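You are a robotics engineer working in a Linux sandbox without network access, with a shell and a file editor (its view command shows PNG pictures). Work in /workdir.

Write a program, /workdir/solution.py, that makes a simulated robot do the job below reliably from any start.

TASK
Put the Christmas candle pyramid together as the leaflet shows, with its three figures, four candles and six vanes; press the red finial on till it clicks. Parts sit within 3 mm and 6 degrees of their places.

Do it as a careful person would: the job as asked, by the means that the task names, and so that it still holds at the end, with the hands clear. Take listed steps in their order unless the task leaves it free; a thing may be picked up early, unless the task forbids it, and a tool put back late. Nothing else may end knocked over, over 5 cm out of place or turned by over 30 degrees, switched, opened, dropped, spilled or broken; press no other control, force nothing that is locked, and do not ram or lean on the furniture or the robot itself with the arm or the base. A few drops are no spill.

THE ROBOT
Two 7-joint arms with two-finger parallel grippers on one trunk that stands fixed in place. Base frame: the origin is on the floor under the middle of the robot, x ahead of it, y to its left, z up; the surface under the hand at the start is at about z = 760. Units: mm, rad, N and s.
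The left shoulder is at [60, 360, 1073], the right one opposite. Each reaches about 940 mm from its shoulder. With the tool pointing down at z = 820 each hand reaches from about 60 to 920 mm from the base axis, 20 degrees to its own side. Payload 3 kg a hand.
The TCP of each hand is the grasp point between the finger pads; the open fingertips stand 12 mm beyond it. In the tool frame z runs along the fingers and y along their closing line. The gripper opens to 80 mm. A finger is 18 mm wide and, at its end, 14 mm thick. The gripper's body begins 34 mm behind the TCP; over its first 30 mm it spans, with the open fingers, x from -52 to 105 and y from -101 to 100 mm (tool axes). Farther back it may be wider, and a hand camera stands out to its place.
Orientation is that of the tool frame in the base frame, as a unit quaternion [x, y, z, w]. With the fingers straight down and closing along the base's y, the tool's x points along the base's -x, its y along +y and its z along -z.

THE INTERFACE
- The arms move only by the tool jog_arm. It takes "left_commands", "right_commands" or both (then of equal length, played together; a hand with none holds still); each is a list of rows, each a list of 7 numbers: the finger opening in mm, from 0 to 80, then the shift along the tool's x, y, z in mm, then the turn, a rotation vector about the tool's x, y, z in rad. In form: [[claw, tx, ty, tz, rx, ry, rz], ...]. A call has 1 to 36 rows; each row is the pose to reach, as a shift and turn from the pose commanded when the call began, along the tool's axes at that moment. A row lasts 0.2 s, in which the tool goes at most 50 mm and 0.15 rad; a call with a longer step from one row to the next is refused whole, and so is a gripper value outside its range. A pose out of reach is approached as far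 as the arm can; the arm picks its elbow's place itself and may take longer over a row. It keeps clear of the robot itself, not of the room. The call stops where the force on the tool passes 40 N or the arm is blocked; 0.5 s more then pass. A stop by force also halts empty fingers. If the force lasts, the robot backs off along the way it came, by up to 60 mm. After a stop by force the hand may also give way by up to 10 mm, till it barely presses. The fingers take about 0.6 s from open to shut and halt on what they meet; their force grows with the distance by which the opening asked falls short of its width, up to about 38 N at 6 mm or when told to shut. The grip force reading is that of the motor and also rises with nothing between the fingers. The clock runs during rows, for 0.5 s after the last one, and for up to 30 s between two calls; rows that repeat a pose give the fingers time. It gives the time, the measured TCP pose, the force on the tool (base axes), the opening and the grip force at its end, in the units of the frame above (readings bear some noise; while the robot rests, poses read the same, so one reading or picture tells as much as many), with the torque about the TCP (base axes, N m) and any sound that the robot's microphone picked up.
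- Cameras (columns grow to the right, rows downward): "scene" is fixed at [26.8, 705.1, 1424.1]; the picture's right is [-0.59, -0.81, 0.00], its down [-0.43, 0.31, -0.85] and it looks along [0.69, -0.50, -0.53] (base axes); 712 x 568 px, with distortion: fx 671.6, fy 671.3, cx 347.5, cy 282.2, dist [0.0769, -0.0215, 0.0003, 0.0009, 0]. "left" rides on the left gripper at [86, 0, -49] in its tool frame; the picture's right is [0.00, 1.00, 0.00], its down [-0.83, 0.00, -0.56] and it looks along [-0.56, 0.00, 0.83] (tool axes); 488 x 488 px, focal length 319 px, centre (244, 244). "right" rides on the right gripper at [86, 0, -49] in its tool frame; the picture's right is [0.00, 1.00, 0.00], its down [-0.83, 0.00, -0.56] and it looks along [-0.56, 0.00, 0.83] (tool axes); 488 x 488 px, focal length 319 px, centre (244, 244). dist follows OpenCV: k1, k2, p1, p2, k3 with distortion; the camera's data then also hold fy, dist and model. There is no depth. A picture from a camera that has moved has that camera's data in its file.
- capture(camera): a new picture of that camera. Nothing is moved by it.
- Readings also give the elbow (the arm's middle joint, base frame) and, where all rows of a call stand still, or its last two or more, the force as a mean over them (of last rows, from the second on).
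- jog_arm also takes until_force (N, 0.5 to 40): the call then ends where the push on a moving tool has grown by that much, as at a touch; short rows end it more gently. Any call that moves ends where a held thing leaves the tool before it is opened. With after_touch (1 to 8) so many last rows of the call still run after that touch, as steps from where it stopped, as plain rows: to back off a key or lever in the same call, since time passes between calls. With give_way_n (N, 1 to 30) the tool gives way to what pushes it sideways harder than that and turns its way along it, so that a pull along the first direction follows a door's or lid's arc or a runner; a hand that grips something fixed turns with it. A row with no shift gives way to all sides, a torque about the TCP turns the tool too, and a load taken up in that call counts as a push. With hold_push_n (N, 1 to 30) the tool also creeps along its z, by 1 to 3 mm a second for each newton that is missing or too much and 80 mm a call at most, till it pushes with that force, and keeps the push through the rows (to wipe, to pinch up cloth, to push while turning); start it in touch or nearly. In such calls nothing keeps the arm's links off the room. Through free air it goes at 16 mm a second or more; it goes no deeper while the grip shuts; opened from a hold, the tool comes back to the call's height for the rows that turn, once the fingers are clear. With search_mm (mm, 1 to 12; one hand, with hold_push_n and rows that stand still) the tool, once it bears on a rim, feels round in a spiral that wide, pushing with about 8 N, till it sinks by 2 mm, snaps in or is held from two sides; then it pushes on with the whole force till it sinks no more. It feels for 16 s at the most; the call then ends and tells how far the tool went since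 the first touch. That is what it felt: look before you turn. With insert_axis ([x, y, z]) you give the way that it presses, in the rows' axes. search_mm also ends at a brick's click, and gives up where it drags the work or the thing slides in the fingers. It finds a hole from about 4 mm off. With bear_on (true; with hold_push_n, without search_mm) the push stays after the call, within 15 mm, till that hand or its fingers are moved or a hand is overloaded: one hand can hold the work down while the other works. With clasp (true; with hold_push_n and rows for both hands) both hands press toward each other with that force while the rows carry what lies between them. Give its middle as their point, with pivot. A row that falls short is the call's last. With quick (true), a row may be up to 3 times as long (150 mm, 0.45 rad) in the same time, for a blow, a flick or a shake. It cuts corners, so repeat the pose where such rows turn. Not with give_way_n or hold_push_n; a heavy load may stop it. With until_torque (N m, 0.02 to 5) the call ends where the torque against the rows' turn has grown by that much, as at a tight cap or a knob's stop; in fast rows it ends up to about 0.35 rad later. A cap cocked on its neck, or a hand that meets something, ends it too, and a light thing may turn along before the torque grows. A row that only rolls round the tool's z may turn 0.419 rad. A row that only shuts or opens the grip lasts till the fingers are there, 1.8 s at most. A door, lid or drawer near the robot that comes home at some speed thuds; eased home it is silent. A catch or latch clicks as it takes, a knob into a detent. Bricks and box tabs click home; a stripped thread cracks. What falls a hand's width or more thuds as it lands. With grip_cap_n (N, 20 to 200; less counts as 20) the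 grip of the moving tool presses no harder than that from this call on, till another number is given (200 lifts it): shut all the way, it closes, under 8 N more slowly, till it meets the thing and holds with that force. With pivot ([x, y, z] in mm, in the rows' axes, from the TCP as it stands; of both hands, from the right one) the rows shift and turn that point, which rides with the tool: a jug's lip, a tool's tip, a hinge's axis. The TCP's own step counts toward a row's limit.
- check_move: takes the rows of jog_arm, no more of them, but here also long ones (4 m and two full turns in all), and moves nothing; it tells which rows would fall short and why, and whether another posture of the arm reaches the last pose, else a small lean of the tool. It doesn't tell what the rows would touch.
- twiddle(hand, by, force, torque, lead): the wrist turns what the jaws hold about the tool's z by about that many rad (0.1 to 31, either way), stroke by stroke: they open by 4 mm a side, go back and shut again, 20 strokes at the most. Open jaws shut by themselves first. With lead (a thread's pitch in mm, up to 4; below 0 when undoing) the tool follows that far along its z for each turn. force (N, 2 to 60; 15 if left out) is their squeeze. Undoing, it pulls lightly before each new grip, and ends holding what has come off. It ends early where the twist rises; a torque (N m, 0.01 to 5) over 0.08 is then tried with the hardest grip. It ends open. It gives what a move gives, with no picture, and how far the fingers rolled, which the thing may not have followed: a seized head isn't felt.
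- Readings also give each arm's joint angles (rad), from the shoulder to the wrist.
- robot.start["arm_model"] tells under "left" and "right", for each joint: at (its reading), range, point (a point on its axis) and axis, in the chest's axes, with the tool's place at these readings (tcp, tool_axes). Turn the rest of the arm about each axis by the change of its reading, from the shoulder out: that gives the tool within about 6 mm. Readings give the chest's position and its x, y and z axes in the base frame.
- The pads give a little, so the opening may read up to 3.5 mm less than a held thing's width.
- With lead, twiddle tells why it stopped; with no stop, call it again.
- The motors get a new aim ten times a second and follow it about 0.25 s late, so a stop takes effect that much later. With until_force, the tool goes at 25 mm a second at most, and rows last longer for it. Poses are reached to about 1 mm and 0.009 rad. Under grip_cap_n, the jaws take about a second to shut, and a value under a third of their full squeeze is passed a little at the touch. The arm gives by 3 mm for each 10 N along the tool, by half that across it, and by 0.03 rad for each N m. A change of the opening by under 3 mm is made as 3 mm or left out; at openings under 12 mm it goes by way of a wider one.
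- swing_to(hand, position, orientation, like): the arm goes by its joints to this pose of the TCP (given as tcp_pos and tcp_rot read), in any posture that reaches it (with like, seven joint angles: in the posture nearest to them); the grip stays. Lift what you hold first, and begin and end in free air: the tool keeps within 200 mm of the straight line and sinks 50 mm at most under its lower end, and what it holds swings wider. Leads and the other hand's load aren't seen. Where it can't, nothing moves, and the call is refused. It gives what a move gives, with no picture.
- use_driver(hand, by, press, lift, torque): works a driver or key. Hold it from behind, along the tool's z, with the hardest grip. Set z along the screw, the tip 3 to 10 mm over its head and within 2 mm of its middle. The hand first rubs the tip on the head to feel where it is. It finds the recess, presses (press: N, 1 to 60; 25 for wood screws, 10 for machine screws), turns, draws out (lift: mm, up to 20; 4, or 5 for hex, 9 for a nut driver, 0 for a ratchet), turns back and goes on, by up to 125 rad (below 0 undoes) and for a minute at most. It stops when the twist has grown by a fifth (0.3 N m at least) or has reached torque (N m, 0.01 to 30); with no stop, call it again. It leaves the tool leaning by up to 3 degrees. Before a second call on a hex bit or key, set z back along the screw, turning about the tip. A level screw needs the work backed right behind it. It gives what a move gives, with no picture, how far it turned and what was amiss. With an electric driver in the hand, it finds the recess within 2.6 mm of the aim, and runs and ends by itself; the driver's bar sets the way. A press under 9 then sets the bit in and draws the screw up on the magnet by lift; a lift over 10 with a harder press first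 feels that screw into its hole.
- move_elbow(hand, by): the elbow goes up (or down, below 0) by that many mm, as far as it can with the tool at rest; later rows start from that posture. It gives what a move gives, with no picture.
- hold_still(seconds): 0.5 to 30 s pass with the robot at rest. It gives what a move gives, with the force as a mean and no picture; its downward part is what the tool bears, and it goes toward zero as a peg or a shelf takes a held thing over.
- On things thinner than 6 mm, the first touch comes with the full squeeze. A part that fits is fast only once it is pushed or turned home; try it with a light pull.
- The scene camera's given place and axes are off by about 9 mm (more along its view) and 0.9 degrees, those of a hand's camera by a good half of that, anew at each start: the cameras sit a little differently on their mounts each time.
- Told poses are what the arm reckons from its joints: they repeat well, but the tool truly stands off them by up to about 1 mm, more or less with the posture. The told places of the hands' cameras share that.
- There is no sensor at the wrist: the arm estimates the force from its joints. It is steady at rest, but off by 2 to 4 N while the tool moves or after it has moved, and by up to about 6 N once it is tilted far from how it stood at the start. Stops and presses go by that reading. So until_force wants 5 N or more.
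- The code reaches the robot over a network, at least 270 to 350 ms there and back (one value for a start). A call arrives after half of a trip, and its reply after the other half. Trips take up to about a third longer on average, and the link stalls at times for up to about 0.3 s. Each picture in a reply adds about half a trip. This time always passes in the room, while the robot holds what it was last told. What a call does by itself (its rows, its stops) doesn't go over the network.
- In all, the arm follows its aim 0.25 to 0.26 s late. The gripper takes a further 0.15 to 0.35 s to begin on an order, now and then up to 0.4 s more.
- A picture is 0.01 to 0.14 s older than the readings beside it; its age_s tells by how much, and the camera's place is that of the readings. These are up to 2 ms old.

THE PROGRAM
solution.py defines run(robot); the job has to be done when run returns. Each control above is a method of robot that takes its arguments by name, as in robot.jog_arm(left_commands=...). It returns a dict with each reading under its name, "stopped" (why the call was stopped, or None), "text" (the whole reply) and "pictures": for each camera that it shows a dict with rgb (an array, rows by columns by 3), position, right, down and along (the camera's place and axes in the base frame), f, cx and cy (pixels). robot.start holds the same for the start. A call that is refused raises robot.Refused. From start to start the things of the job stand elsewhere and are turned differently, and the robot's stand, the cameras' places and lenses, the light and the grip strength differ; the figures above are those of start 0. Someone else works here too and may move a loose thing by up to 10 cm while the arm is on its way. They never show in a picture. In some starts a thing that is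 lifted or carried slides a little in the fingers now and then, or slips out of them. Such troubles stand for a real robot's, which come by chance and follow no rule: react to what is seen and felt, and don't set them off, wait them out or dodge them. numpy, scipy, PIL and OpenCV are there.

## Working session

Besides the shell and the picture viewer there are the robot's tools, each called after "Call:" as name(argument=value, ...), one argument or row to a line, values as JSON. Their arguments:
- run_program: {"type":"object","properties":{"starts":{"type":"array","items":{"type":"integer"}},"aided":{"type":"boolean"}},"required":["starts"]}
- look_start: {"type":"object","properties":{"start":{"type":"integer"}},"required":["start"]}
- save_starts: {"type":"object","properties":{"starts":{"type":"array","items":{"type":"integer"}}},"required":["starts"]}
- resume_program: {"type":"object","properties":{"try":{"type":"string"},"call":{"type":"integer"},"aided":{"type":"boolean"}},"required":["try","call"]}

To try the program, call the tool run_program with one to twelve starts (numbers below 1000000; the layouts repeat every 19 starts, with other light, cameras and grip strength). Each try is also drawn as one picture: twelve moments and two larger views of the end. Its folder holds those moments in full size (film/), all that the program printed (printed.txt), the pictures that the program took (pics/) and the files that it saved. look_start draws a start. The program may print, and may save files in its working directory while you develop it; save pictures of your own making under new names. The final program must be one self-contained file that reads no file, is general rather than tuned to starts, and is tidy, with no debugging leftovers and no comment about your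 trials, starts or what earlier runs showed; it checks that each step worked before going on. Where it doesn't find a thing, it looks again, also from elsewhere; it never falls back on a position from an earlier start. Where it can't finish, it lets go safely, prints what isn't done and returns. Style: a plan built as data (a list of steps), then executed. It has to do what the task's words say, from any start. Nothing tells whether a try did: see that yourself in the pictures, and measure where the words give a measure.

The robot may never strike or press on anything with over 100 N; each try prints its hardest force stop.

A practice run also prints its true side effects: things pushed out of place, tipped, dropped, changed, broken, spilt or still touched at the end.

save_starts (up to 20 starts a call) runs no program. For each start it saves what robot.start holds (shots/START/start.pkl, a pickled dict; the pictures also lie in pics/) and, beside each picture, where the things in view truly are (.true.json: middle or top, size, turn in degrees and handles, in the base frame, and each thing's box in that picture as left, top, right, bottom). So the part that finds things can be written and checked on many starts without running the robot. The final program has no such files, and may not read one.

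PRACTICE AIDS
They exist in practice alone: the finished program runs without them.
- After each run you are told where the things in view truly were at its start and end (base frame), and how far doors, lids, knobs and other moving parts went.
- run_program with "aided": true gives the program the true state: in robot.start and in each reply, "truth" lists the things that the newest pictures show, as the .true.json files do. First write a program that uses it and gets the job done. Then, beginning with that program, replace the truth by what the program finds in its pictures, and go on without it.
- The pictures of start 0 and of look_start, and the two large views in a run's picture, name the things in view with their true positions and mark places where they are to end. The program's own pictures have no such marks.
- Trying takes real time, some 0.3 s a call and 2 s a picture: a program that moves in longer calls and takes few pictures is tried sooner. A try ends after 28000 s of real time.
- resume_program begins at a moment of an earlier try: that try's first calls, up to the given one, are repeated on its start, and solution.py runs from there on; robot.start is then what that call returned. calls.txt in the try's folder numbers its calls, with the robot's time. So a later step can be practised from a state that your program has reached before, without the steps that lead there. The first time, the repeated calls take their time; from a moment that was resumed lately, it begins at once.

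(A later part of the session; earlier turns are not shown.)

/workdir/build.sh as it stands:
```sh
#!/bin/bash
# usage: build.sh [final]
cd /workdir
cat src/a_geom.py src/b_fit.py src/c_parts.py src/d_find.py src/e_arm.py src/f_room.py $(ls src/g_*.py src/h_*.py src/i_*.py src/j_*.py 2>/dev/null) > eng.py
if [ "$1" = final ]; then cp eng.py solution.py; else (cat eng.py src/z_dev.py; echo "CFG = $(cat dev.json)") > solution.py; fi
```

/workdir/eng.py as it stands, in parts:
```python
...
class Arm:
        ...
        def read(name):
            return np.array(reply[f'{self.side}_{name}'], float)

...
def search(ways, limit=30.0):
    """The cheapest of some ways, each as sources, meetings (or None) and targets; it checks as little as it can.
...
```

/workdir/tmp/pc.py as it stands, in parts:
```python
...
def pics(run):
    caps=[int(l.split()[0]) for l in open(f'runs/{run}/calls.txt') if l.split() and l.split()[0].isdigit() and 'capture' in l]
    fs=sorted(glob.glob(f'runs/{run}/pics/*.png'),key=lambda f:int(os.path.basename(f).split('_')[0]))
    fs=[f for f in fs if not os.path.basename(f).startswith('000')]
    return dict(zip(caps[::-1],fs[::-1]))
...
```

```bash
cd /workdir; cut -c1-210 runs/036_start92/log.txt
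```

```text
  92   194s choose spindle cost 1.8 [848.55 414.07 770.01] yaw -85.8 tilt 0.1 l[w8 o24 at [ -1   0 186] lean 10 az 184]  -> l[w8 o24 at [ -1   0 186] lean 10 az 150]
  93   197s     l jog_arm 1  tcp [771.6  19.8 855.6] F [ 1.3  0.8 -2. ] w 24.3 
  94   198s     l swing  tcp [829.9 198.8 998.3] q [ 0.07  0.87  0.26  0.97 -0.22  1.26  0.29] d 0.3 err 0.00 late 0.1 w 24.3  
  95   200s     l swing  tcp [ 836.9  414.7 1017.5] q [-0.08  0.7   0.01  1.22  0.    1.04  0.  ] d 0.3 err 0.01 late -0.1 w 24.3  
  96   200s   track spindle  0.79 n2 [848.59 413.73 769.86] yaw -84.7 tilt 0.4
  97   202s     l jog_arm 5  tcp [843.4 413.7 978.3] F [ 0.1 -0.5  1.2] w 24.3 
  98   202s   track spindle  0.79 n2 [848.16 413.85 769.51] yaw -83.6 tilt 0.2
  99   205s     l jog_arm 5 {'until_force': 10} tcp [847.6 413.5 956.6] F [-0.7  0.6  1.2] w 24.3 
 100   206s     l jog_arm 1  tcp [847.7 413.9 956.9] F [-0.2  0.   2.3] w 7.5 
 101   211s     l jog_arm 18  tcp [ 847.8  414.6 1120.5] F [ 0.2  1.8 -1.8] w 7.5 
 102   211s   track spindle  0.78 n2 in hand [-1.13  0.   -0.02 -0.14  0.13 -0.22]
 102   211s choose spindle cost 0.8 [849.59 414.22 934.38] yaw 4.4 tilt 0.2 inhand  -> l[w8 o24 at [ -2   0 186] lean 10 az 144]
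 103   214s     l swing L tcp [ 778.4  415.5 1121. ] q [-0.08  0.42  0.    1.4   0.    1.14 -0.  ] d 0.6 err 0.03 late 0.5 w 7.5  
 104   215s     l swing L tcp [ 803.1  217.3 1072.9] q [ 0.11  0.59  0.12  1.27 -0.06  1.12 -0.06] d 0.2 err 0.01 late 0.0 w 7.5  
 105   216s     l swing L tcp [ 769.5   19.7 1025.6] q [ 0.3   0.74  0.21  1.14 -0.12  1.09 -0.12] d 0.2 err 0.02 late 0.1 w 7.5  
 106   219s     r swing  tcp [695.  -59.2 908.8] q [-0.1   0.63  0.48  1.87  1.64  0.61 -0.73] d 1.3 err 0.01 late -0.1 w 80.1  
 107   222s     r swing  tcp [731.2 -52.  867.1] q [-0.1   0.87  0.42  1.75  2.11  0.99  0.27] d 1.0 err 0.01 late -0.1 w 80.1  
 109   222s   track spindle  0.73 n2 in hand [-0.74 -0.02  0.75 -0.12 -0.08 -0.44] on host [ 2.26  0.11 78.58 -0.15 -0.56 55.08]
 110   225s     l jog_arm 7 {'until_force': 10} tcp [ 770.4   20.9 1003. ] F [-0.2  0.7  0.7] w 7.5 
 112   225s   track spindle  0.72 n2 in hand [ 0.19  0.01  1.06 -0.2  -0.31 -0.88] on host [ 0.58 -0.49 55.89 -0.11 -0.18 55.49]
 113   231s     l jog_arm 19 {'until_force': 7} tcp [770.7  21.1 952.9] F [0.2 1.  1.7] w 7.5 
 115   231s   track spindle  0.73 n2 in hand [ 0.23  0.01  0.99 -0.05 -0.17 -1.28] on host [-0.04  0.36  5.74  0.05 -0.02 55.33]
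 115   231s SHORT spindle 0.22
 116   237s     l jog_arm 17 {'until_force': 14} tcp [ 771.3   20.9 1000.9] F [ 0.   0.8 -2. ] w 7.5 
 118   237s   track spindle  0.75 n2 in hand [ 0.5   0.03  0.89 -0.07 -0.12 -1.19] on host [-0.35  0.92 53.77  0.12  0.03 55.24]
 119   242s     r swing  tcp [603.2 -37.6 948.6] q [-0.12  0.48  0.44  2.1   1.69  1.06 -1.45] d 1.7 err 0.01 late 1.0 w 80.1  
 120   245s     r swing  tcp [726.1 -72.  919.8] q [-0.05  0.76  0.36  1.54  0.86  0.98 -2.8 ] d 1.4 err 0.00 late -0.1 w 80.1  
 121   247s     r swing  tcp [795.  -72.1 919.5] q [ 0.01  0.99  0.33  1.12  0.74  1.11 -2.65] d 0.4 err 0.03 late 0.2 w 80.1  
 122   248s     l jog_arm 5 {'until_force': 10} tcp [ 771.1   21.  1002.4] F [0.4 0.8 0.2] w 7.5 
 124   248s   track spindle  0.75 n2 in hand [ 0.47  0.05  0.87 -0.21 -0.09 -1.35] on host [-0.44  0.72 55.47  0.2   0.12 54.91]
 125   255s     l jog_arm 19 {'until_force': 7} tcp [770.7  20.8 952.9] F [0.4 1.8 1.8] w 7.5 
 127   255s   track spindle  0.76 n2 in hand [ 0.32  0.06  0.94 -0.21  0.28 -1.32] on host [ 0.21  0.25  5.81  0.    0.06 54.91]
 127   255s SHORT spindle 0.19
 128   259s     l jog_arm 9  tcp [ 760.7   26.7 1013.4] F [-0.5  1.6 -1. ] w 24.3 
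 130   259s   track spindle  0.76 n2 [771.03  19.84 765.97] yaw -90.6 tilt 0.2 on host [ 0.19  0.25  5.97  0.07 -0.14 -0.55]
 130   259s CHECKPOINT 2 call 130 real 94
 130   259s choose spruce cost 2.0 [713.6  347.79 770.09] yaw -92.3 tilt 0.4 l[w24 o40 at [-2  0 35] lean 30 az 97]  -> l[w24 o40 at [-2  0 35] lean 30 az 111]
 131   264s     l swing  tcp [ 760.2  221.6 1020. ] q [ 0.05  0.55  0.1   1.45  0.26  1.13 -1.06] d 0.9 err 0.01 late 0.9 w 24.3  
 132   266s     l swing  tcp [706.1 406.8 903.6] q [-0.23  0.53  0.05  1.79  0.63  0.96 -2.03] d 1.0 err 0.02 late 0.1 w 24.3  
 133   266s   track spruce  0.78 n2 [713.65 346.37 770.5 ] yaw -92.6 tilt 0.2
 134   271s     l jog_arm 12  tcp [712.5 358.5 825.6] F [0.6 1.  0.8] w 39.3 
 135   271s   track spruce  0.75 n2 [713.2  347.23 770.76] yaw -90.6 tilt 0.1
 136   273s     l jog_arm 5 {'until_force': 10} tcp [712.9 348.5 806.7] F [0.  1.2 0.3] w 39.3 
 137   275s     l jog_arm 1  tcp [712.8 348.9 806.4] F [-0.2  1.4  0.3] w 23.1 
 138   278s     l jog_arm 11  tcp [713.6 349.1 925.2] F [ 0.3  1.1 -1.2] w 23.1 
 139   278s   track spruce  0.88 n2 in hand [ 0.45 -0.06  0.06 -0.09 -0.19  0.3 ]
 139   278s choose spruce cost 0.8 [713.43 347.55 889.86] yaw -82.7 tilt 0.5 inhand  -> l[w24 o40 at [-1  0 35] lean 30 az 108]
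 140   280s     l swing L tcp [722.6  83.7 906.7] q [ 0.14  0.61  0.24  1.75  0.55  0.55 -1.38] d 0.5 err 0.02 late 0.5 w 23.1  
 141   282s     r swing  tcp [795.8 -72.  989.7] q [-0.01  0.9   0.34  1.12  0.73  1.17 -2.57] d 0.1 err 0.02 late -0.1 w 80.1  
 142   288s     r swing  tcp [789.6 -19.3 844.4] q [-0.01  1.16  0.45  1.13  0.96  0.93  1.09] d 3.7 err 0.03 late 0.1 w 80.1  
 144   288s   track spruce  0.85 n2 in hand [ 0.53  0.03  0.06 -0.05  0.23  0.34] on host [ -10.45   79.12   89.72    0.77    0.28 -102.83]
 145   295s     l jog_arm 24 {'until_force': 10} tcp [791.1  56.2 832.7] F [-0.2  1.3  2. ] w 23.1 
 147   295s   track spruce  0.79 n2 in hand [0.48 0.02 0.14 0.08 0.36 0.53] on host [  35.     19.85   15.73    0.25   -0.29 -102.62]
 148   298s     l jog_arm 4 {'until_force': 10} tcp [791.1  56.1 831.5] F [0.3 1.2 0.8] w 23.1 
 150   298s   track spruce  0.8 n2 in hand [0.5  0.01 0.14 0.26 0.34 0.74] on host [  34.39   19.81   14.26   -0.26    0.08 -102.85]
 151   300s     l jog_arm 4 {'until_force': 10} tcp [790.9  56.1 831.5] F [0.3 1.3 1. ] w 23.1 
 153   300s   track spruce  0.79 n2 in hand [0.5  0.04 0.14 0.46 0.34 1.12] on host [  34.25   19.93   14.29   -0.23    0.07 -103.26]
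 154   303s     l jog_arm 4 {'until_force': 10} tcp [790.9  56.2 831.7] F [0.1 1.1 0.9] w 23.1 
 156   303s   track spruce  0.8 n2 in hand [0.47 0.05 0.17 0.55 0.39 1.26] on host [  34.33   20.04   14.54   -0.2     0.13 -102.92]
 157   306s     l jog_arm 4 {'until_force': 10} tcp [790.4  56.  831.4] F [0.4 1.  1.3] w 23.1 
 159   306s   track spruce  0.81 n2 in hand [0.48 0.06 0.15 0.62 0.32 1.36] on host [  34.     20.08   14.03   -0.27    0.07 -102.54]
 160   310s     l jog_arm 9 {'until_force': 7} tcp [790.4  55.8 821.9] F [1.  0.6 2.5] w 23.1 
 162   310s   track spruce  0.82 n2 in hand [0.55 0.05 0.12 0.78 0.45 1.36] on host [  33.98   20.03    5.09    1.12   -0.05 -102.55]
 162   310s SHORT spruce 0.33
 163   313s     l jog_arm 3 {'until_force': 14} tcp [790.1  55.8 829.4] F [-0.4  1.7 -1.6] w 23.1 
 165   313s   track spruce  0.81 n2 in hand [0.5  0.06 0.16 0.73 0.48 1.44] on host [  34.01   19.95   12.32   -0.13    0.25 -102.86]
 166   318s     r swing  tcp [ 560.  -380.5 1100.6] q [ 0.11 -0.16 -0.14  2.18 -0.02  1.13 -0.03] d 1.3 err 0.01 late 1.3 w 80.1  
 167   322s     r swing  tcp [648.2 -58.  879.1] q [ 0.41  0.5   0.05  1.99  2.08  0.42 -1.67] d 2.1 err 0.03 late 0.8 w 80.1  
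 168   324s     l jog_arm 5 {'until_force': 10} tcp [790.7  55.5 831.9] F [0.8 1.7 0.4] w 23.1 
 170   324s   track spruce  0.8 n2 in hand [0.49 0.11 0.18 0.86 0.53 1.61] on host [  34.33   19.43   14.52   -0.13    0.45 -102.69]
 171   327s     l jog_arm 4 {'until_force': 10} tcp [790.9  56.2 831.9] F [-0.1  1.8  0.1] w 23.1 
 173   327s   track spruce  0.79 n2 in hand [0.49 0.09 0.18 0.77 0.52 1.43] on host [  35.04   19.82   14.43    0.26    0.02 -102.44]
 174   330s     l jog_arm 4 {'until_force': 10} tcp [790.8  56.2 831.7] F [0.7 0.1 1. ] w 23.1 
 176   330s   track spruce  0.79 n2 in hand [0.49 0.1  0.19 0.8  0.52 1.45] on host [  35.01   19.85   14.27    0.27    0.01 -102.44]
 177   333s     l jog_arm 4 {'until_force': 10} tcp [790.6  56.1 832. ] F [1.5 0.5 1.3] w 23.1 
 179   333s   track spruce  0.79 n2 in hand [0.5  0.09 0.19 0.76 0.52 1.37] on host [  34.66   19.81   14.53    0.26    0.03 -102.39]
 180   337s     l jog_arm 9 {'until_force': 7} tcp [790.6  55.8 821.9] F [1.1 0.7 3.2] w 23.1 
 182   337s   track spruce  0.78 n2 in hand [0.42 0.1  0.27 0.68 0.34 1.27] on host [  34.63   19.4     5.24    1.74   -0.51 -102.42]
 182   337s SHORT spruce 0.32
 183   342s     l jog_arm 9  tcp [780.2  86.8 878.6] F [ 1.6 -0.2 -1.1] w 40.2 
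 185   342s   track spruce  0.79 n2 [791.49  53.83 786.61] yaw 149.7 tilt 0.4 on host [ 34.64  19.3    4.77   0.07  -0.68 119.18]
 185   342s CHECKPOINT 3 call 185 real 199
 185   342s PRINT ALL STEPS DONE
 185   342s PRINT calls 185 sim 341.6 real 199 cpu 13 MB 200
```

```bash
cd /workdir; echo '{}' > dev.json; ./build.sh; tail -n1 solution.py; cp -r src tmp/src_ctx11b; df -h /workdir | tail -1
```

```text
CFG = {}
/dev/vda        252G   13G   69G  16% /
```

Call:
run_program(
  starts=[100,102,103,104,107,108,109,110,111,112,113,115],
)

```text
start 100: the program ran to its end; ended at 1686 s after 803 calls; force stops 0; side effects: none; picture: runs/037_start100/film.png
truly, at the start (base frame, mm): pyramid base middle [770.0, 120.0, 776.0], turned -90.0 degrees; pyramid turntable middle [700.0, 350.0, 785.0], turned -90.0 degrees; pyramid spindle middle [848.0, 513.0, 874.0], turned -90.0 degrees; little bear middle [568.0, 331.0, 776.0], turned -140.0 degrees; little spruce middle [598.0, 393.0, 793.0], turned -169.0 degrees; little spruce middle [707.0, 526.0, 803.0], turned 47.0 degrees; turned pillar middle [848.0, 557.0, 849.0], turned -90.0 degrees; turned pillar middle [848.0, 469.0, 849.0], turned -90.0 degrees; cross beam middle [633.0, -350.0, 776.0], turned 69.0 degrees; pyramid candle middle [848.0, 425.0, 807.0], turned -90.0 degrees; pyramid candle middle [848.0, 381.0, 807.0], turned -90.0 degrees; pyramid candle middle [848.0, 337.0, 807.0], turned -90.0 degrees; pyramid candle middle [848.0, 293.0, 807.0], turned -90.0 degrees; rotor hub middle [691.0, -110.0, 783.0], turned 62.0 degrees; rotor vane middle [583.0, -132.0, 772.0], turned 79.0 degrees; rotor vane middle [835.0, -67.0, 780.0], turned 99.0 degrees
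truly, at the end (base frame, mm): pyramid base middle [770.0, 120.0, 776.0], turned -90.0 degrees; pyramid turntable middle [771.0, 120.0, 797.0], turned -89.0 degrees; pyramid spindle middle [770.0, 120.0, 870.0], turned -145.0 degrees; little bear middle [730.0, 118.0, 802.0], turned -93.0 degrees; little spruce middle [792.0, 86.0, 819.0], turned -174.0 degrees; little spruce middle [790.0, 155.0, 819.0], turned -110.0 degrees; turned pillar middle [770.0, 198.0, 843.0], turned -141.0 degrees; turned pillar middle [770.0, 42.0, 843.0], turned -137.0 degrees; cross beam middle [770.0, 120.0, 914.0], turned 90.0 degrees; pyramid candle middle [704.0, 54.0, 817.0], turned -82.0 degrees; pyramid candle middle [704.0, 186.0, 817.0], turned -102.0 degrees; rotor hub middle [770.0, 120.0, 951.0], turned 91.0 degrees; rotor vane middle [771.0, 53.0, 957.0], turned -89.0 degrees; rotor vane middle [770.0, 188.0, 958.0], turned 91.0 degrees; rotor vane middle [828.0, 155.0, 957.0], turned 31.0 degrees; rotor vane middle [829.0, 88.0, 957.0], turned -29.0 degrees
put a spruce on the turntable: the spruce is not where it was
ALL STEPS DONE
calls 803 sim 1686.1 real 3148 cpu 244 MB 360

start 102: the program ran to its end; ended at 2267 s after 968 calls; force stops 0; side effects: none; picture: runs/037_start102/film.png
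truly, at the start (base frame, mm): pyramid base middle [770.0, 120.0, 776.0], turned -90.0 degrees; pyramid turntable middle [700.0, 350.0, 785.0], turned -90.0 degrees; pyramid spindle middle [848.0, 513.0, 874.0], turned -90.0 degrees; little bear middle [566.0, 276.0, 776.0], turned -65.0 degrees; little spruce middle [806.0, 419.0, 803.0], turned 131.0 degrees; little spruce middle [744.0, 532.0, 803.0], turned 159.0 degrees; turned pillar middle [848.0, 557.0, 849.0], turned -90.0 degrees; turned pillar middle [848.0, 469.0, 849.0], turned -90.0 degrees; cross beam middle [645.0, -240.0, 776.0], turned -90.0 degrees; pyramid candle middle [848.0, 425.0, 807.0], turned -90.0 degrees; pyramid candle middle [848.0, 381.0, 807.0], turned -90.0 degrees; pyramid candle middle [848.0, 337.0, 807.0], turned -90.0 degrees; pyramid candle middle [848.0, 293.0, 807.0], turned -90.0 degrees; rotor hub middle [593.0, -72.0, 780.0], turned -59.0 degrees; rotor vane middle [809.0, -58.0, 789.0], turned 0.0 degrees; rotor vane middle [708.0, -151.0, 780.0], turned -116.0 degrees
truly, at the end (base frame, mm): pyramid base middle [770.0, 120.0, 776.0], turned -90.0 degrees; pyramid turntable middle [770.0, 119.0, 797.0], turned -93.0 degrees; pyramid spindle middle [770.0, 120.0, 870.0], turned -138.0 degrees; little bear middle [730.0, 121.0, 802.0], turned -91.0 degrees; little spruce middle [792.0, 153.0, 819.0], turned 45.0 degrees; little spruce middle [789.0, 84.0, 819.0], turned -94.0 degrees; turned pillar middle [770.0, 198.0, 843.0], turned -152.0 degrees; turned pillar middle [770.0, 42.0, 843.0], turned -140.0 degrees; cross beam middle [770.0, 119.0, 914.0], turned 90.0 degrees; pyramid candle middle [836.0, 54.0, 817.0], turned -164.0 degrees; pyramid candle middle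 [704.0, 54.0, 817.0], turned -78.0 degrees; pyramid candle middle [704.0, 186.0, 817.0], turned -101.0 degrees; pyramid candle middle [836.0, 186.0, 817.0], turned -130.0 degrees; rotor hub middle [770.0, 119.0, 951.0], turned -29.0 degrees; rotor vane middle [829.0, 87.0, 957.0], turned -29.0 degrees; rotor vane middle [769.0, 187.0, 958.0], turned 91.0 degrees
put a vane on the hub: the vane lies otherwise than planned for
put a vane on the hub: the vane lies otherwise than planned for
put a vane on the hub: the vane had to be put down, as there was no way on with this grip
put a vane on the hub: the vane is not where it was
put a vane on the hub: the vane is not where it was
put a finial on the spindle: the finial is not where it was
put a finial on the spindle: the fingers stopped 14 mm short and 35 mm wide at the finial
put a finial on the spindle: the fingers stopped 14 mm short and 35 mm wide at the finial
turn the turntable as drawn: there is no way to turn the turntable
turn the turntable as drawn: there is no way to turn the turntable
turn the turntable as drawn: there is no way to turn the turntable
ALL STEPS DONE
calls 968 sim 2267.2 real 3955 cpu 546 MB 571

start 103: the program ran to its end; ended at 1992 s after 903 calls; force stops 0; side effects: none; picture: runs/037_start103/film.png
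truly, at the start (base frame, mm): pyramid base middle [770.0, 120.0, 776.0], turned -90.0 degrees; pyramid turntable middle [700.0, 350.0, 785.0], turned -90.0 degrees; pyramid spindle middle [848.0, 513.0, 874.0], turned -90.0 degrees; little spruce middle [569.0, 452.0, 793.0], turned -83.0 degrees; little spruce middle [597.0, 332.0, 793.0], turned -104.0 degrees; turned pillar middle [848.0, 557.0, 849.0], turned -90.0 degrees; turned pillar middle [848.0, 469.0, 849.0], turned -90.0 degrees; cross beam middle [634.0, -297.0, 776.0], turned 115.0 degrees; pyramid candle middle [848.0, 425.0, 807.0], turned -90.0 degrees; pyramid candle middle [848.0, 381.0, 807.0], turned -90.0 degrees; pyramid candle middle [848.0, 337.0, 807.0], turned -90.0 degrees; pyramid candle middle [848.0, 293.0, 807.0], turned -90.0 degrees; rotor hub middle [671.0, -79.0, 783.0], turned -88.0 degrees; rotor vane middle [804.0, -57.0, 789.0], turned 2.0 degrees; rotor vane middle [806.0, -108.0, 789.0], turned 2.0 degrees; rotor vane middle [808.0, -159.0, 789.0], turned 2.0 degrees
truly, at the end (base frame, mm): pyramid base middle [770.0, 120.0, 776.0], turned -90.0 degrees; pyramid turntable middle [770.0, 121.0, 797.0], turned -89.0 degrees; pyramid spindle middle [770.0, 121.0, 870.0], turned -143.0 degrees; little bear middle [730.0, 119.0, 802.0], turned -89.0 degrees; little spruce middle [791.0, 87.0, 819.0], turned -98.0 degrees; little spruce middle [790.0, 155.0, 819.0], turned 9.0 degrees; turned pillar middle [771.0, 198.0, 843.0], turned -153.0 degrees; turned pillar middle [770.0, 42.0, 843.0], turned -126.0 degrees; cross beam middle [771.0, 120.0, 914.0], turned -90.0 degrees; pyramid candle middle [836.0, 54.0, 817.0], turned -161.0 degrees; pyramid candle middle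 [704.0, 55.0, 817.0], turned -83.0 degrees; pyramid candle middle [705.0, 187.0, 817.0], turned -84.0 degrees; pyramid candle middle [837.0, 186.0, 817.0], turned -132.0 degrees; rotor hub middle [770.0, 121.0, 951.0], turned -29.0 degrees; rotor vane middle [828.0, 155.0, 957.0], turned 31.0 degrees; rotor vane middle [829.0, 88.0, 957.0], turned -29.0 degrees
put a candle on the base: the left hand was stopped: stopped in row 17 (left hand): the force on the tool changed by as much as was asked; the commanded pose now lies on the row's line, as far along as the tool got
put a hub on the spindle: the hub is not where it was
put a hub on the spindle: the hub is not where it was
put a vane on the hub: the fingers stopped 23 mm short and 18 mm wide at the vane
put a vane on the hub: the vane is not where it was
put a vane on the hub: the vane is not where it was
ALL STEPS DONE
calls 903 sim 1991.8 real 3620 cpu 378 MB 326

start 104: the program ran to its end; ended at 1729 s after 813 calls; force stops 0; side effects: none; picture: runs/037_start104/film.png
truly, at the start (base frame, mm): pyramid base middle [770.0, -30.0, 776.0], turned -90.0 degrees; pyramid turntable middle [700.0, 200.0, 785.0], turned -90.0 degrees; pyramid spindle middle [848.0, 363.0, 874.0], turned -90.0 degrees; little bear middle [737.0, 389.0, 786.0], turned -125.0 degrees; little spruce middle [710.0, 313.0, 803.0], turned -47.0 degrees; little spruce middle [812.0, 275.0, 803.0], turned -103.0 degrees; turned pillar middle [848.0, 407.0, 849.0], turned -90.0 degrees; turned pillar middle [848.0, 319.0, 849.0], turned -90.0 degrees; cross beam middle [622.0, -452.0, 776.0], turned -93.0 degrees; pyramid candle middle [848.0, 275.0, 807.0], turned -90.0 degrees; pyramid candle middle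 [848.0, 231.0, 807.0], turned -90.0 degrees; pyramid candle middle [848.0, 187.0, 807.0], turned -90.0 degrees; pyramid candle middle [848.0, 143.0, 807.0], turned -90.0 degrees; rotor hub middle [598.0, -218.0, 780.0], turned -159.0 degrees; rotor vane middle [809.0, -208.0, 789.0], turned 0.0 degrees; rotor vane middle [809.0, -259.0, 789.0], turned 0.0 degrees
truly, at the end (base frame, mm): pyramid base middle [770.0, -30.0, 776.0], turned -90.0 degrees; pyramid turntable middle [771.0, -30.0, 797.0], turned -90.0 degrees; pyramid spindle middle [770.0, -30.0, 870.0], turned -124.0 degrees; little bear middle [730.0, -31.0, 802.0], turned -90.0 degrees; little spruce middle [791.0, -64.0, 819.0], turned -155.0 degrees; little spruce middle [791.0, 5.0, 819.0], turned 96.0 degrees; turned pillar middle [770.0, 48.0, 843.0], turned -114.0 degrees; turned pillar middle [770.0, -108.0, 843.0], turned -137.0 degrees; cross beam middle [770.0, -30.0, 914.0], turned -90.0 degrees; pyramid candle middle [836.0, -96.0, 817.0], turned -147.0 degrees; pyramid candle middle [704.0, -96.0, 817.0], turned -78.0 degrees; pyramid candle middle [704.0, 36.0, 817.0], turned -109.0 degrees; pyramid candle middle [836.0, 36.0, 817.0], turned -129.0 degrees; rotor hub middle [770.0, -30.0, 951.0], turned 92.0 degrees; rotor vane middle [713.0, -65.0, 957.0], turned -148.0 degrees; rotor vane middle [829.0, -62.0, 957.0], turned -28.0 degrees
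put a vane on the hub: the vane is not where it was
ALL STEPS DONE
calls 813 sim 1728.5 real 3279 cpu 330 MB 357

start 107: the simulator could not run this start; take another

start 108: the program ran to its end; ended at 1817 s after 771 calls; force stops 0; side effects: none; picture: runs/037_start108/film.png
truly, at the start (base frame, mm): pyramid base middle [770.0, 20.0, 776.0], turned -90.0 degrees; pyramid turntable middle [700.0, 250.0, 785.0], turned -90.0 degrees; pyramid spindle middle [848.0, 413.0, 874.0], turned -90.0 degrees; little bear middle [785.0, 395.0, 786.0], turned 81.0 degrees; little spruce middle [592.0, 272.0, 793.0], turned -82.0 degrees; little spruce middle [672.0, 420.0, 803.0], turned -165.0 degrees; turned pillar middle [848.0, 457.0, 849.0], turned -90.0 degrees; turned pillar middle [848.0, 369.0, 849.0], turned -90.0 degrees; cross beam middle [643.0, -440.0, 776.0], turned -138.0 degrees; pyramid candle middle [848.0, 325.0, 807.0], turned -90.0 degrees; pyramid candle middle [848.0, 281.0, 807.0], turned -90.0 degrees; pyramid candle middle [848.0, 237.0, 807.0], turned -90.0 degrees; pyramid candle middle [848.0, 193.0, 807.0], turned -90.0 degrees; rotor hub middle [594.0, -21.0, 773.0], turned -6.0 degrees; rotor vane middle [644.0, -201.0, 780.0], turned 31.0 degrees; rotor vane middle [783.0, -182.0, 780.0], turned -113.0 degrees
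truly, at the end (base frame, mm): pyramid base middle [770.0, 20.0, 776.0], turned -90.0 degrees; pyramid turntable middle [769.0, 20.0, 797.0], turned -91.0 degrees; pyramid spindle middle [770.0, 20.0, 870.0], turned -102.0 degrees; little bear middle [729.0, 20.0, 802.0], turned -92.0 degrees; little spruce middle [790.0, 54.0, 819.0], turned 50.0 degrees; little spruce middle [789.0, -15.0, 819.0], turned 78.0 degrees; turned pillar middle [770.0, 98.0, 843.0], turned -130.0 degrees; turned pillar middle [770.0, -58.0, 843.0], turned -139.0 degrees; cross beam middle [770.0, 20.0, 914.0], turned -90.0 degrees; pyramid candle middle [836.0, -46.0, 817.0], turned -151.0 degrees; pyramid candle middle [703.0, -46.0, 817.0], turned -82.0 degrees; pyramid candle middle [704.0, 86.0, 817.0], turned -100.0 degrees; pyramid candle middle [836.0, 86.0, 817.0], turned -122.0 degrees; rotor hub middle [770.0, 20.0, 951.0], turned -30.0 degrees; rotor vane middle [770.0, 87.0, 957.0], turned 90.0 degrees; rotor vane middle [712.0, 54.0, 957.0], turned 150.0 degrees
ALL STEPS DONE
calls 771 sim 1816.8 real 3403 cpu 325 MB 366

start 109: the program ran to its end; ended at 2192 s after 950 calls; force stops 0; side effects: none; picture: runs/037_start109/film.png
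truly, at the start (base frame, mm): pyramid base middle [770.0, 120.0, 776.0], turned -90.0 degrees; pyramid turntable middle [700.0, 350.0, 785.0], turned -90.0 degrees; pyramid spindle middle [848.0, 513.0, 874.0], turned -90.0 degrees; little bear middle [690.0, 455.0, 786.0], turned 155.0 degrees; little spruce middle [566.0, 323.0, 793.0], turned 36.0 degrees; little spruce middle [802.0, 497.0, 803.0], turned -28.0 degrees; turned pillar middle [848.0, 557.0, 849.0], turned -90.0 degrees; turned pillar middle [848.0, 469.0, 849.0], turned -90.0 degrees; cross beam middle [603.0, -312.0, 776.0], turned 93.0 degrees; pyramid candle middle [848.0, 425.0, 807.0], turned -90.0 degrees; pyramid candle middle [848.0, 381.0, 807.0], turned -90.0 degrees; pyramid candle middle [848.0, 337.0, 807.0], turned -90.0 degrees; pyramid candle middle [848.0, 293.0, 807.0], turned -90.0 degrees; rotor hub middle [663.0, -63.0, 783.0], turned -8.0 degrees; rotor vane middle [793.0, -58.0, 789.0], turned 0.0 degrees; rotor vane middle [818.0, -160.0, 782.0], turned 168.0 degrees
truly, at the end (base frame, mm): pyramid base middle [770.0, 120.0, 776.0], turned -90.0 degrees; pyramid turntable middle [770.0, 120.0, 797.0], turned -90.0 degrees; pyramid spindle middle [770.0, 120.0, 870.0], turned -124.0 degrees; little bear middle [730.0, 119.0, 802.0], turned -90.0 degrees; little spruce middle [790.0, 85.0, 819.0], turned 35.0 degrees; little spruce middle [790.0, 154.0, 819.0], turned -124.0 degrees; turned pillar middle [770.0, 198.0, 843.0], turned -148.0 degrees; turned pillar middle [770.0, 42.0, 843.0], turned -138.0 degrees; cross beam middle [770.0, 120.0, 914.0], turned 90.0 degrees; pyramid candle middle [836.0, 54.0, 817.0], turned -170.0 degrees; pyramid candle middle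 [704.0, 54.0, 817.0], turned -80.0 degrees; pyramid candle middle [704.0, 186.0, 817.0], turned -104.0 degrees; pyramid candle middle [836.0, 186.0, 817.0], turned -131.0 degrees; rotor hub middle [770.0, 120.0, 951.0], turned -29.0 degrees; rotor vane middle [829.0, 87.0, 957.0], turned -30.0 degrees; rotor vane middle [828.0, 154.0, 957.0], turned 30.0 degrees
put a vane on the hub: the vane lies otherwise than planned for
put a vane on the hub: the vane could not be picked up as it seemed to lie
put a vane on the hub: the fingers stopped 12 mm short and 23 mm wide at the vane
put a vane on the hub: the fingers stopped 11 mm short and 28 mm wide at the vane
put a vane on the hub: the fingers stopped 17 mm short and 25 mm wide at the vane
put a vane on the hub: the fingers stopped 14 mm short and 25 mm wide at the vane
put a vane on the hub: the fingers stopped 15 mm short and 29 mm wide at the vane
put a vane on the hub: the fingers stopped 13 mm short and 29 mm wide at the vane
put a vane on the hub: the fingers stopped 14 mm short and 25 mm wide at the vane
put a vane on the hub: the fingers stopped 9 mm short and 30 mm wide at the vane
put a finial on the spindle: the finial is not where it was
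ALL STEPS DONE
calls 950 sim 2192.3 real 3935 cpu 439 MB 567

start 110: the program ran to its end; ended at 2135 s after 958 calls; force stops 0; side effects: none; picture: runs/037_start110/film.png
truly, at the start (base frame, mm): pyramid base middle [770.0, 120.0, 776.0], turned -90.0 degrees; pyramid turntable middle [700.0, 350.0, 785.0], turned -90.0 degrees; pyramid spindle middle [848.0, 513.0, 874.0], turned -90.0 degrees; little bear middle [800.0, 422.0, 786.0], turned 73.0 degrees; little spruce middle [738.0, 464.0, 803.0], turned 67.0 degrees; little spruce middle [573.0, 403.0, 793.0], turned 47.0 degrees; turned pillar middle [848.0, 557.0, 849.0], turned -90.0 degrees; turned pillar middle [848.0, 469.0, 849.0], turned -90.0 degrees; cross beam middle [612.0, -222.0, 775.0], turned -110.0 degrees; pyramid candle middle [848.0, 425.0, 807.0], turned -90.0 degrees; pyramid candle middle [848.0, 381.0, 807.0], turned -90.0 degrees; pyramid candle middle [848.0, 337.0, 807.0], turned -90.0 degrees; pyramid candle middle [848.0, 293.0, 807.0], turned -90.0 degrees; rotor hub middle [674.0, -68.0, 783.0], turned -89.0 degrees; rotor vane middle [716.0, -178.0, 780.0], turned -118.0 degrees; rotor vane middle [809.0, -100.0, 789.0], turned 1.0 degrees
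truly, at the end (base frame, mm): pyramid base middle [770.0, 120.0, 776.0], turned -90.0 degrees; pyramid turntable middle [770.0, 120.0, 797.0], turned -90.0 degrees; pyramid spindle middle [770.0, 120.0, 870.0], turned -146.0 degrees; little bear middle [730.0, 119.0, 802.0], turned -92.0 degrees; little spruce middle [790.0, 155.0, 819.0], turned -83.0 degrees; little spruce middle [790.0, 86.0, 819.0], turned 53.0 degrees; turned pillar middle [770.0, 198.0, 843.0], turned -140.0 degrees; turned pillar middle [770.0, 42.0, 843.0], turned -139.0 degrees; cross beam middle [770.0, 120.0, 914.0], turned -90.0 degrees; pyramid candle middle [836.0, 54.0, 817.0], turned -158.0 degrees; pyramid candle middle [704.0, 54.0, 817.0], turned -76.0 degrees; pyramid candle middle [704.0, 186.0, 817.0], turned -107.0 degrees; pyramid candle middle [836.0, 186.0, 817.0], turned -128.0 degrees; rotor hub middle [770.0, 120.0, 951.0], turned -89.0 degrees; rotor vane middle [827.0, 154.0, 957.0], turned 31.0 degrees; rotor vane middle [828.0, 88.0, 957.0], turned -29.0 degrees
put a turntable on the base: the turntable is not where it was
put a vane on the hub: the fingers stopped 1 mm short and 0 mm wide at the vane
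put a vane on the hub: the fingers stopped 1 mm short and 0 mm wide at the vane
put a vane on the hub: the fingers stopped 1 mm short and 0 mm wide at the vane
put a vane on the hub: the vane is not where it was
ALL STEPS DONE
calls 958 sim 2134.4 real 3840 cpu 438 MB 343

start 111: the simulator could not run this start; take another

start 112: the program ran to its end; ended at 1899 s after 843 calls; force stops 0; side effects: none; picture: runs/037_start112/film.png
truly, at the start (base frame, mm): pyramid base middle [770.0, 120.0, 776.0], turned -90.0 degrees; pyramid turntable middle [700.0, 350.0, 785.0], turned -90.0 degrees; pyramid spindle middle [848.0, 513.0, 874.0], turned -90.0 degrees; little bear middle [598.0, 306.0, 776.0], turned 141.0 degrees; little spruce middle [566.0, 432.0, 793.0], turned -132.0 degrees; little spruce middle [708.0, 494.0, 803.0], turned 169.0 degrees; turned pillar middle [848.0, 557.0, 849.0], turned -90.0 degrees; turned pillar middle [848.0, 469.0, 849.0], turned -90.0 degrees; cross beam middle [645.0, -240.0, 776.0], turned -90.0 degrees; pyramid candle middle [848.0, 425.0, 807.0], turned -90.0 degrees; pyramid candle middle [848.0, 381.0, 807.0], turned -90.0 degrees; pyramid candle middle [848.0, 337.0, 807.0], turned -90.0 degrees; pyramid candle middle [848.0, 293.0, 807.0], turned -90.0 degrees; rotor hub middle [592.0, -67.0, 779.0], turned -73.0 degrees; rotor vane middle [809.0, -58.0, 789.0], turned 0.0 degrees; rotor vane middle [809.0, -109.0, 789.0], turned 0.0 degrees
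truly, at the end (base frame, mm): pyramid base middle [770.0, 120.0, 776.0], turned -90.0 degrees; pyramid turntable middle [771.0, 120.0, 797.0], turned -90.0 degrees; pyramid spindle middle [770.0, 120.0, 870.0], turned -146.0 degrees; little bear middle [731.0, 119.0, 802.0], turned -89.0 degrees; little spruce middle [791.0, 86.0, 819.0], turned -158.0 degrees; little spruce middle [791.0, 154.0, 819.0], turned -15.0 degrees; turned pillar middle [770.0, 198.0, 843.0], turned -134.0 degrees; turned pillar middle [770.0, 42.0, 843.0], turned -144.0 degrees; cross beam middle [770.0, 120.0, 914.0], turned 90.0 degrees; pyramid candle middle [704.0, 54.0, 817.0], turned -78.0 degrees; pyramid candle middle [836.0, 186.0, 817.0], turned -133.0 degrees; rotor hub middle [771.0, 120.0, 951.0], turned -30.0 degrees; rotor vane middle [829.0, 153.0, 957.0], turned 30.0 degrees; rotor vane middle [829.0, 86.0, 957.0], turned -30.0 degrees; rotor vane middle [772.0, 187.0, 958.0], turned 90.0 degrees; rotor vane middle [770.0, 52.0, 957.0], turned -90.0 degrees
put a beam on the base: the beam is not where it was
ALL STEPS DONE
calls 843 sim 1898.9 real 3568 cpu 367 MB 364

start 113: the program ran to its end; ended at 1671 s after 812 calls; force stops 0; side effects: none; picture: runs/037_start113/film.png
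truly, at the start (base frame, mm): pyramid base middle [770.0, 20.0, 776.0], turned -90.0 degrees; pyramid turntable middle [709.0, 237.0, 785.0], turned -90.0 degrees; pyramid spindle middle [857.0, 401.0, 874.0], turned -90.0 degrees; little bear middle [783.0, 349.0, 786.0], turned -49.0 degrees; little spruce middle [792.0, 402.0, 803.0], turned 135.0 degrees; little spruce middle [557.0, 318.0, 771.0], turned -126.0 degrees; turned pillar middle [857.0, 445.0, 849.0], turned -90.0 degrees; turned pillar middle [857.0, 357.0, 849.0], turned -90.0 degrees; cross beam middle [658.0, -333.0, 776.0], turned -179.0 degrees; pyramid candle middle [857.0, 313.0, 807.0], turned -90.0 degrees; pyramid candle middle [857.0, 269.0, 807.0], turned -90.0 degrees; pyramid candle middle [857.0, 225.0, 807.0], turned -90.0 degrees; pyramid candle middle [858.0, 181.0, 807.0], turned -90.0 degrees; rotor hub middle [630.0, -173.0, 783.0], turned 114.0 degrees; rotor vane middle [809.0, -158.0, 789.0], turned 0.0 degrees; rotor vane middle [809.0, -209.0, 789.0], turned 0.0 degrees
truly, at the end (base frame, mm): pyramid base middle [770.0, 20.0, 776.0], turned -90.0 degrees; pyramid turntable middle [771.0, 20.0, 797.0], turned -90.0 degrees; pyramid spindle middle [770.0, 20.0, 870.0], turned -124.0 degrees; little bear middle [731.0, 18.0, 802.0], turned -93.0 degrees; little spruce middle [791.0, -15.0, 819.0], turned -88.0 degrees; little spruce middle [791.0, 54.0, 819.0], turned -6.0 degrees; turned pillar middle [770.0, 98.0, 843.0], turned -126.0 degrees; turned pillar middle [770.0, -58.0, 843.0], turned -144.0 degrees; cross beam middle [770.0, 20.0, 914.0], turned -90.0 degrees; pyramid candle middle [836.0, -46.0, 817.0], turned -149.0 degrees; pyramid candle middle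 [704.0, -46.0, 817.0], turned -83.0 degrees; pyramid candle middle [704.0, 86.0, 817.0], turned -102.0 degrees; pyramid candle middle [836.0, 86.0, 817.0], turned -125.0 degrees; rotor hub middle [770.0, 20.0, 951.0], turned 31.0 degrees; rotor vane middle [829.0, -12.0, 957.0], turned -29.0 degrees; rotor vane middle [713.0, -15.0, 957.0], turned -149.0 degrees
ALL STEPS DONE
calls 812 sim 1670.6 real 3112 cpu 240 MB 364

start 115: the simulator could not run this start; take another
```

```bash
cd /workdir; ls runs/037_start100 runs/037_start100/film; grep -c "heard: snap\|snap" runs/037_start*/log.txt; grep -h "PRESS" runs/037_start*/log.txt; ls runs | grep 037
```

```text
runs/037_start100:
calls.txt
ck00.pkl
ck01.pkl
ck02.pkl
ck03.pkl
ck04.pkl
ck05.pkl
ck06.pkl
ck07.pkl
ck08.pkl
ck09.pkl
ck10.pkl
ck11.pkl
ck12.pkl
ck13.pkl
ck14.pkl
ck15.pkl
ck16.pkl
ck17.pkl
ck18.pkl
ck19.pkl
ck20.pkl
ck21.pkl
ck22.pkl
ck23.pkl
ck24.pkl
ck25.pkl
ck26.pkl
ck27.pkl
film
film.png
last.pkl
log.txt
pics
printed.txt
solution.py
step00.png
step01.png
step02.png
step03.png
step04.png
step05.png
step06.png
step07.png
step08.png
step09.png
step10.png
step11.png
step12.png
step13.png
step14.png
step15.png
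step16.png
survey.png

runs/037_start100/film:
00_0s.png
01_43s.png
02_98s.png
03_171s.png
04_272s.png
05_384s.png
06_589s.png
07_814s.png
08_1010s.png
09_1180s.png
10_1457s.png
11_1686s.png
runs/037_start100/log.txt:1
runs/037_start102/log.txt:1
runs/037_start103/log.txt:1
runs/037_start104/log.txt:1
runs/037_start107/log.txt:0
runs/037_start108/log.txt:1
runs/037_start109/log.txt:1
runs/037_start110/log.txt:1
runs/037_start111/log.txt:0
runs/037_start112/log.txt:1
runs/037_start113/log.txt:1
runs/037_start115/log.txt:0
 787  1643s PRESS True
 943  2206s PRESS True
 875  1915s PRESS True
 787  1667s PRESS True
 746  1745s PRESS True
 922  2126s PRESS True
 930  2064s PRESS True
 816  1833s PRESS True
 776  1560s PRESS True
037_start100
037_start102
037_start103
037_start104
037_start107
037_start108
037_start109
037_start110
037_start111
037_start112
037_start113
037_start115
```

View /workdir/runs/037_start109/film.png

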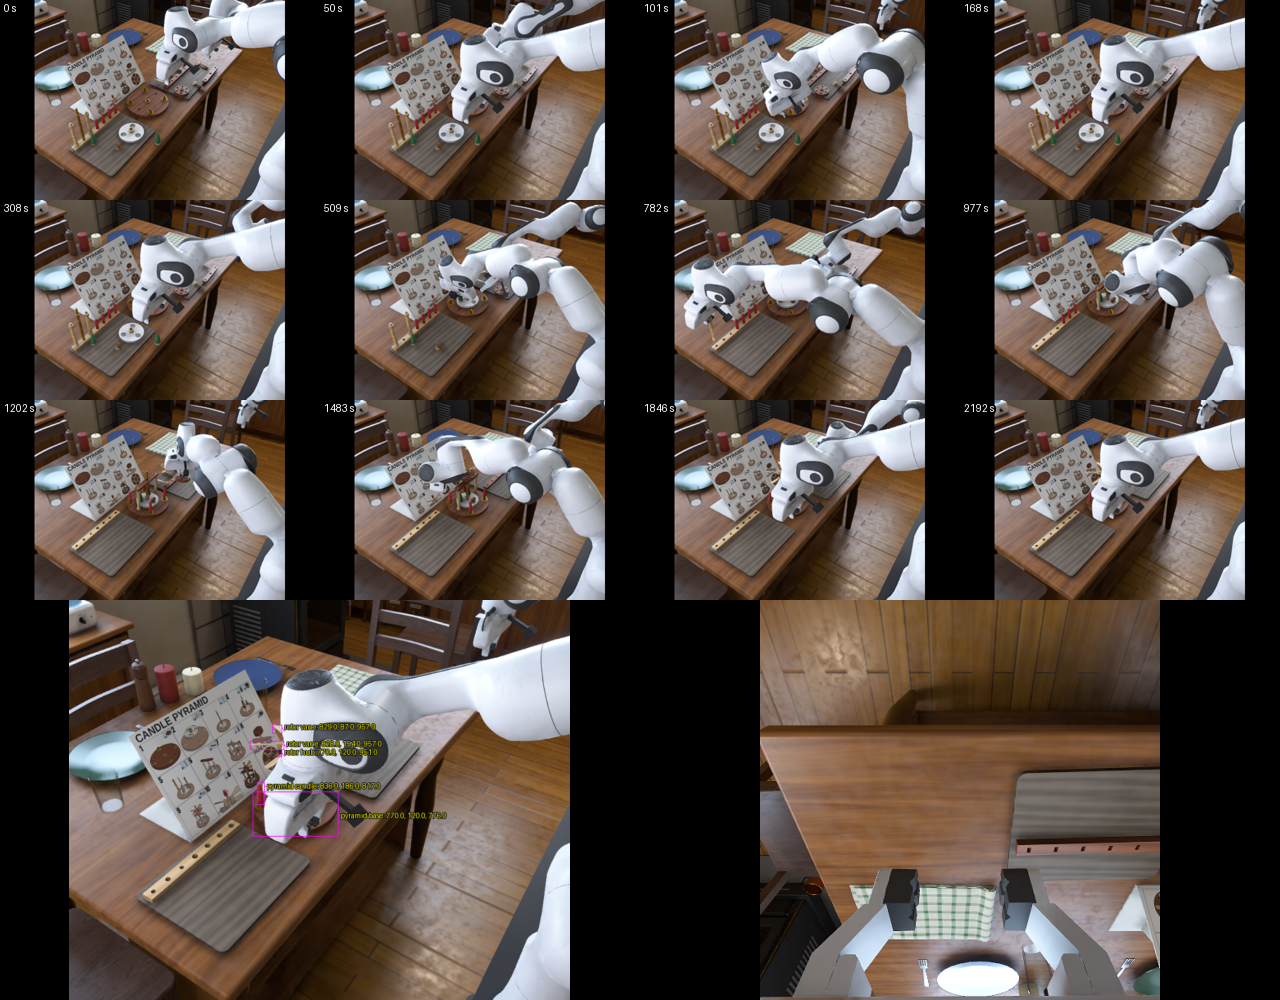

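```bash
cd /workdir; cat > tmp/ends.py <<'EOF'
import sys,glob,re,cv2,numpy as np
ims=[]
for d in sorted(glob.glob(f'runs/{sys.argv[1]}_start*')):
    try: log=open(d+'/log.txt').read()
    except: continue
    m=re.search(r'CHECKPOINT 17 call (\d+)',log)
    if not m: continue
    c=int(m.group(1)); pics=sorted(glob.glob(d+'/pics/*.png'))
    calls=[l.split() for l in open(d+'/calls.txt')]
    n=sum(1 for l in calls if len(l)>3 and l[3]=='capture' and int(l[0])<=c)
    m0=int(re.search(r'CHECKPOINT 16 call (\d+)',log).group(1)); n0=sum(1 for l in calls if len(l)>3 and l[3]=='capture' and int(l[0])<=m0)
    print(d,len(pics),n0,n,pics[-1])
EOF
python3 tmp/ends.py 037; cat tmp/pc.py; ls runs/037_start107; cat runs/037_start107/log.txt | tail -5; cat runs/037_start111/log.txt | tail -5;  cat runs/037_start115/log.txt | tail -5
```

```text
runs/037_start100 340 333 337 runs/037_start100/pics/863_right.png
runs/037_start102 408 398 402 runs/037_start102/pics/999_left.png
runs/037_start103 381 371 375 runs/037_start103/pics/967_left.png
runs/037_start104 340 330 334 runs/037_start104/pics/875_right.png
runs/037_start108 326 316 320 runs/037_start108/pics/830_right.png
runs/037_start109 398 388 392 runs/037_start109/pics/997_left.png
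runs/037_start110 390 380 384 runs/037_start110/pics/999_right.png
runs/037_start112 353 343 347 runs/037_start112/pics/907_left.png
runs/037_start113 344 331 335 runs/037_start113/pics/871_left.png
"""python tmp/pc.py RUN:call ... : the picture taken at each call -> tmp/a.png"""
import sys,json,glob,os,cv2,numpy as np
def pics(run):
    caps=[int(l.split()[0]) for l in open(f'runs/{run}/calls.txt') if l.split() and l.split()[0].isdigit() and 'capture' in l]
    fs=sorted(glob.glob(f'runs/{run}/pics/*.png'),key=lambda f:int(os.path.basename(f).split('_')[0]))
    fs=[f for f in fs if not os.path.basename(f).startswith('000')]
    return dict(zip(caps[::-1],fs[::-1]))
if __name__=='__main__':
    T=[]
    for a in sys.argv[1:]:
        run,c=a.split(':'); P=pics(run); c=min(P,key=lambda k:abs(k-int(c)))
        im=cv2.imread(P[c]); im=(255*(im/255.)**.8).astype('u1'); cv2.putText(im,'%s %d'%(run[-2:],c),(4,18),0,.6,(0,255,255),2); T.append(im)
    cols=4; T+=[T[0]*0]*(-len(T)%cols); cv2.imwrite('tmp/a.png',np.vstack([np.hstack(T[i:i+cols]) for i in range(0,len(T),cols)]))
log.txt
pics
printed.txt
solution.py
  66   130s seek mat [('0.85', [746, -265, 765], 0)]
  66   130s seek hub [('0.91', [608, -149, 783], 0)]
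  66   130s seek beam [('0.97', [644, -326, 777], 2)]
  66   130s seek vane [('1.07', [715, -177, 781], 75), ('1.01', [823, -419, 775], 80), ('1.00', [711, -409, 772], 42), ('0.97', [761, -266, 786], 40), ('0.94', [605, 14, 773], 90), ('0.95', [801, -186, 787], 2)]
  66   130s seek finial [('0.99', [901, -344, 770], 122)]
  66   128s seek finial [('1.03', [731, -373, 779], 90)]
  66   128s seek mat [('1.03', [750, 325, 765], 0)]
  66   128s seek turntable [('1.22', [700, 250, 785], 0)]
  66   128s seek candle [('0.96', [849, 325, 812], 0), ('0.89', [848, 281, 812], 0), ('0.84', [849, 237, 812], 0), ('0.83', [849, 193, 812], 1)]
  66   128s seek pillar [('1.03', [849, 457, 849], 0), ('1.01', [849, 369, 849], 0)]
  70   133s seek mat [('1.03', [751, 275, 765], 0)]
  70   133s seek turntable [('1.21', [700, 200, 785], 0)]
  70   133s seek candle [('0.96', [849, 275, 812], 0), ('0.94', [849, 187, 812], 0), ('0.94', [849, 231, 812], 1), ('0.93', [849, 143, 812], 0)]
  70   133s seek pillar [('1.01', [849, 407, 849], 0), ('0.71', [848, 319, 849], 0)]
  70   133s seek spindle [('1.09', [848, 363, 874], 0)]
```

```bash
cd /workdir; A=""; for s in 100 102 103 104 108 109 110 112 113; do c=$(grep "CHECKPOINT 17" runs/037_start$s/log.txt | awk '{print $1}'); A="$A 037_start$s:$c"; done; echo $A; ./py tmp/pc.py $A
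```

```text
037_start100:802 037_start102:957 037_start103:890 037_start104:801 037_start108:760 037_start109:936 037_start110:944 037_start112:831 037_start113:790
```

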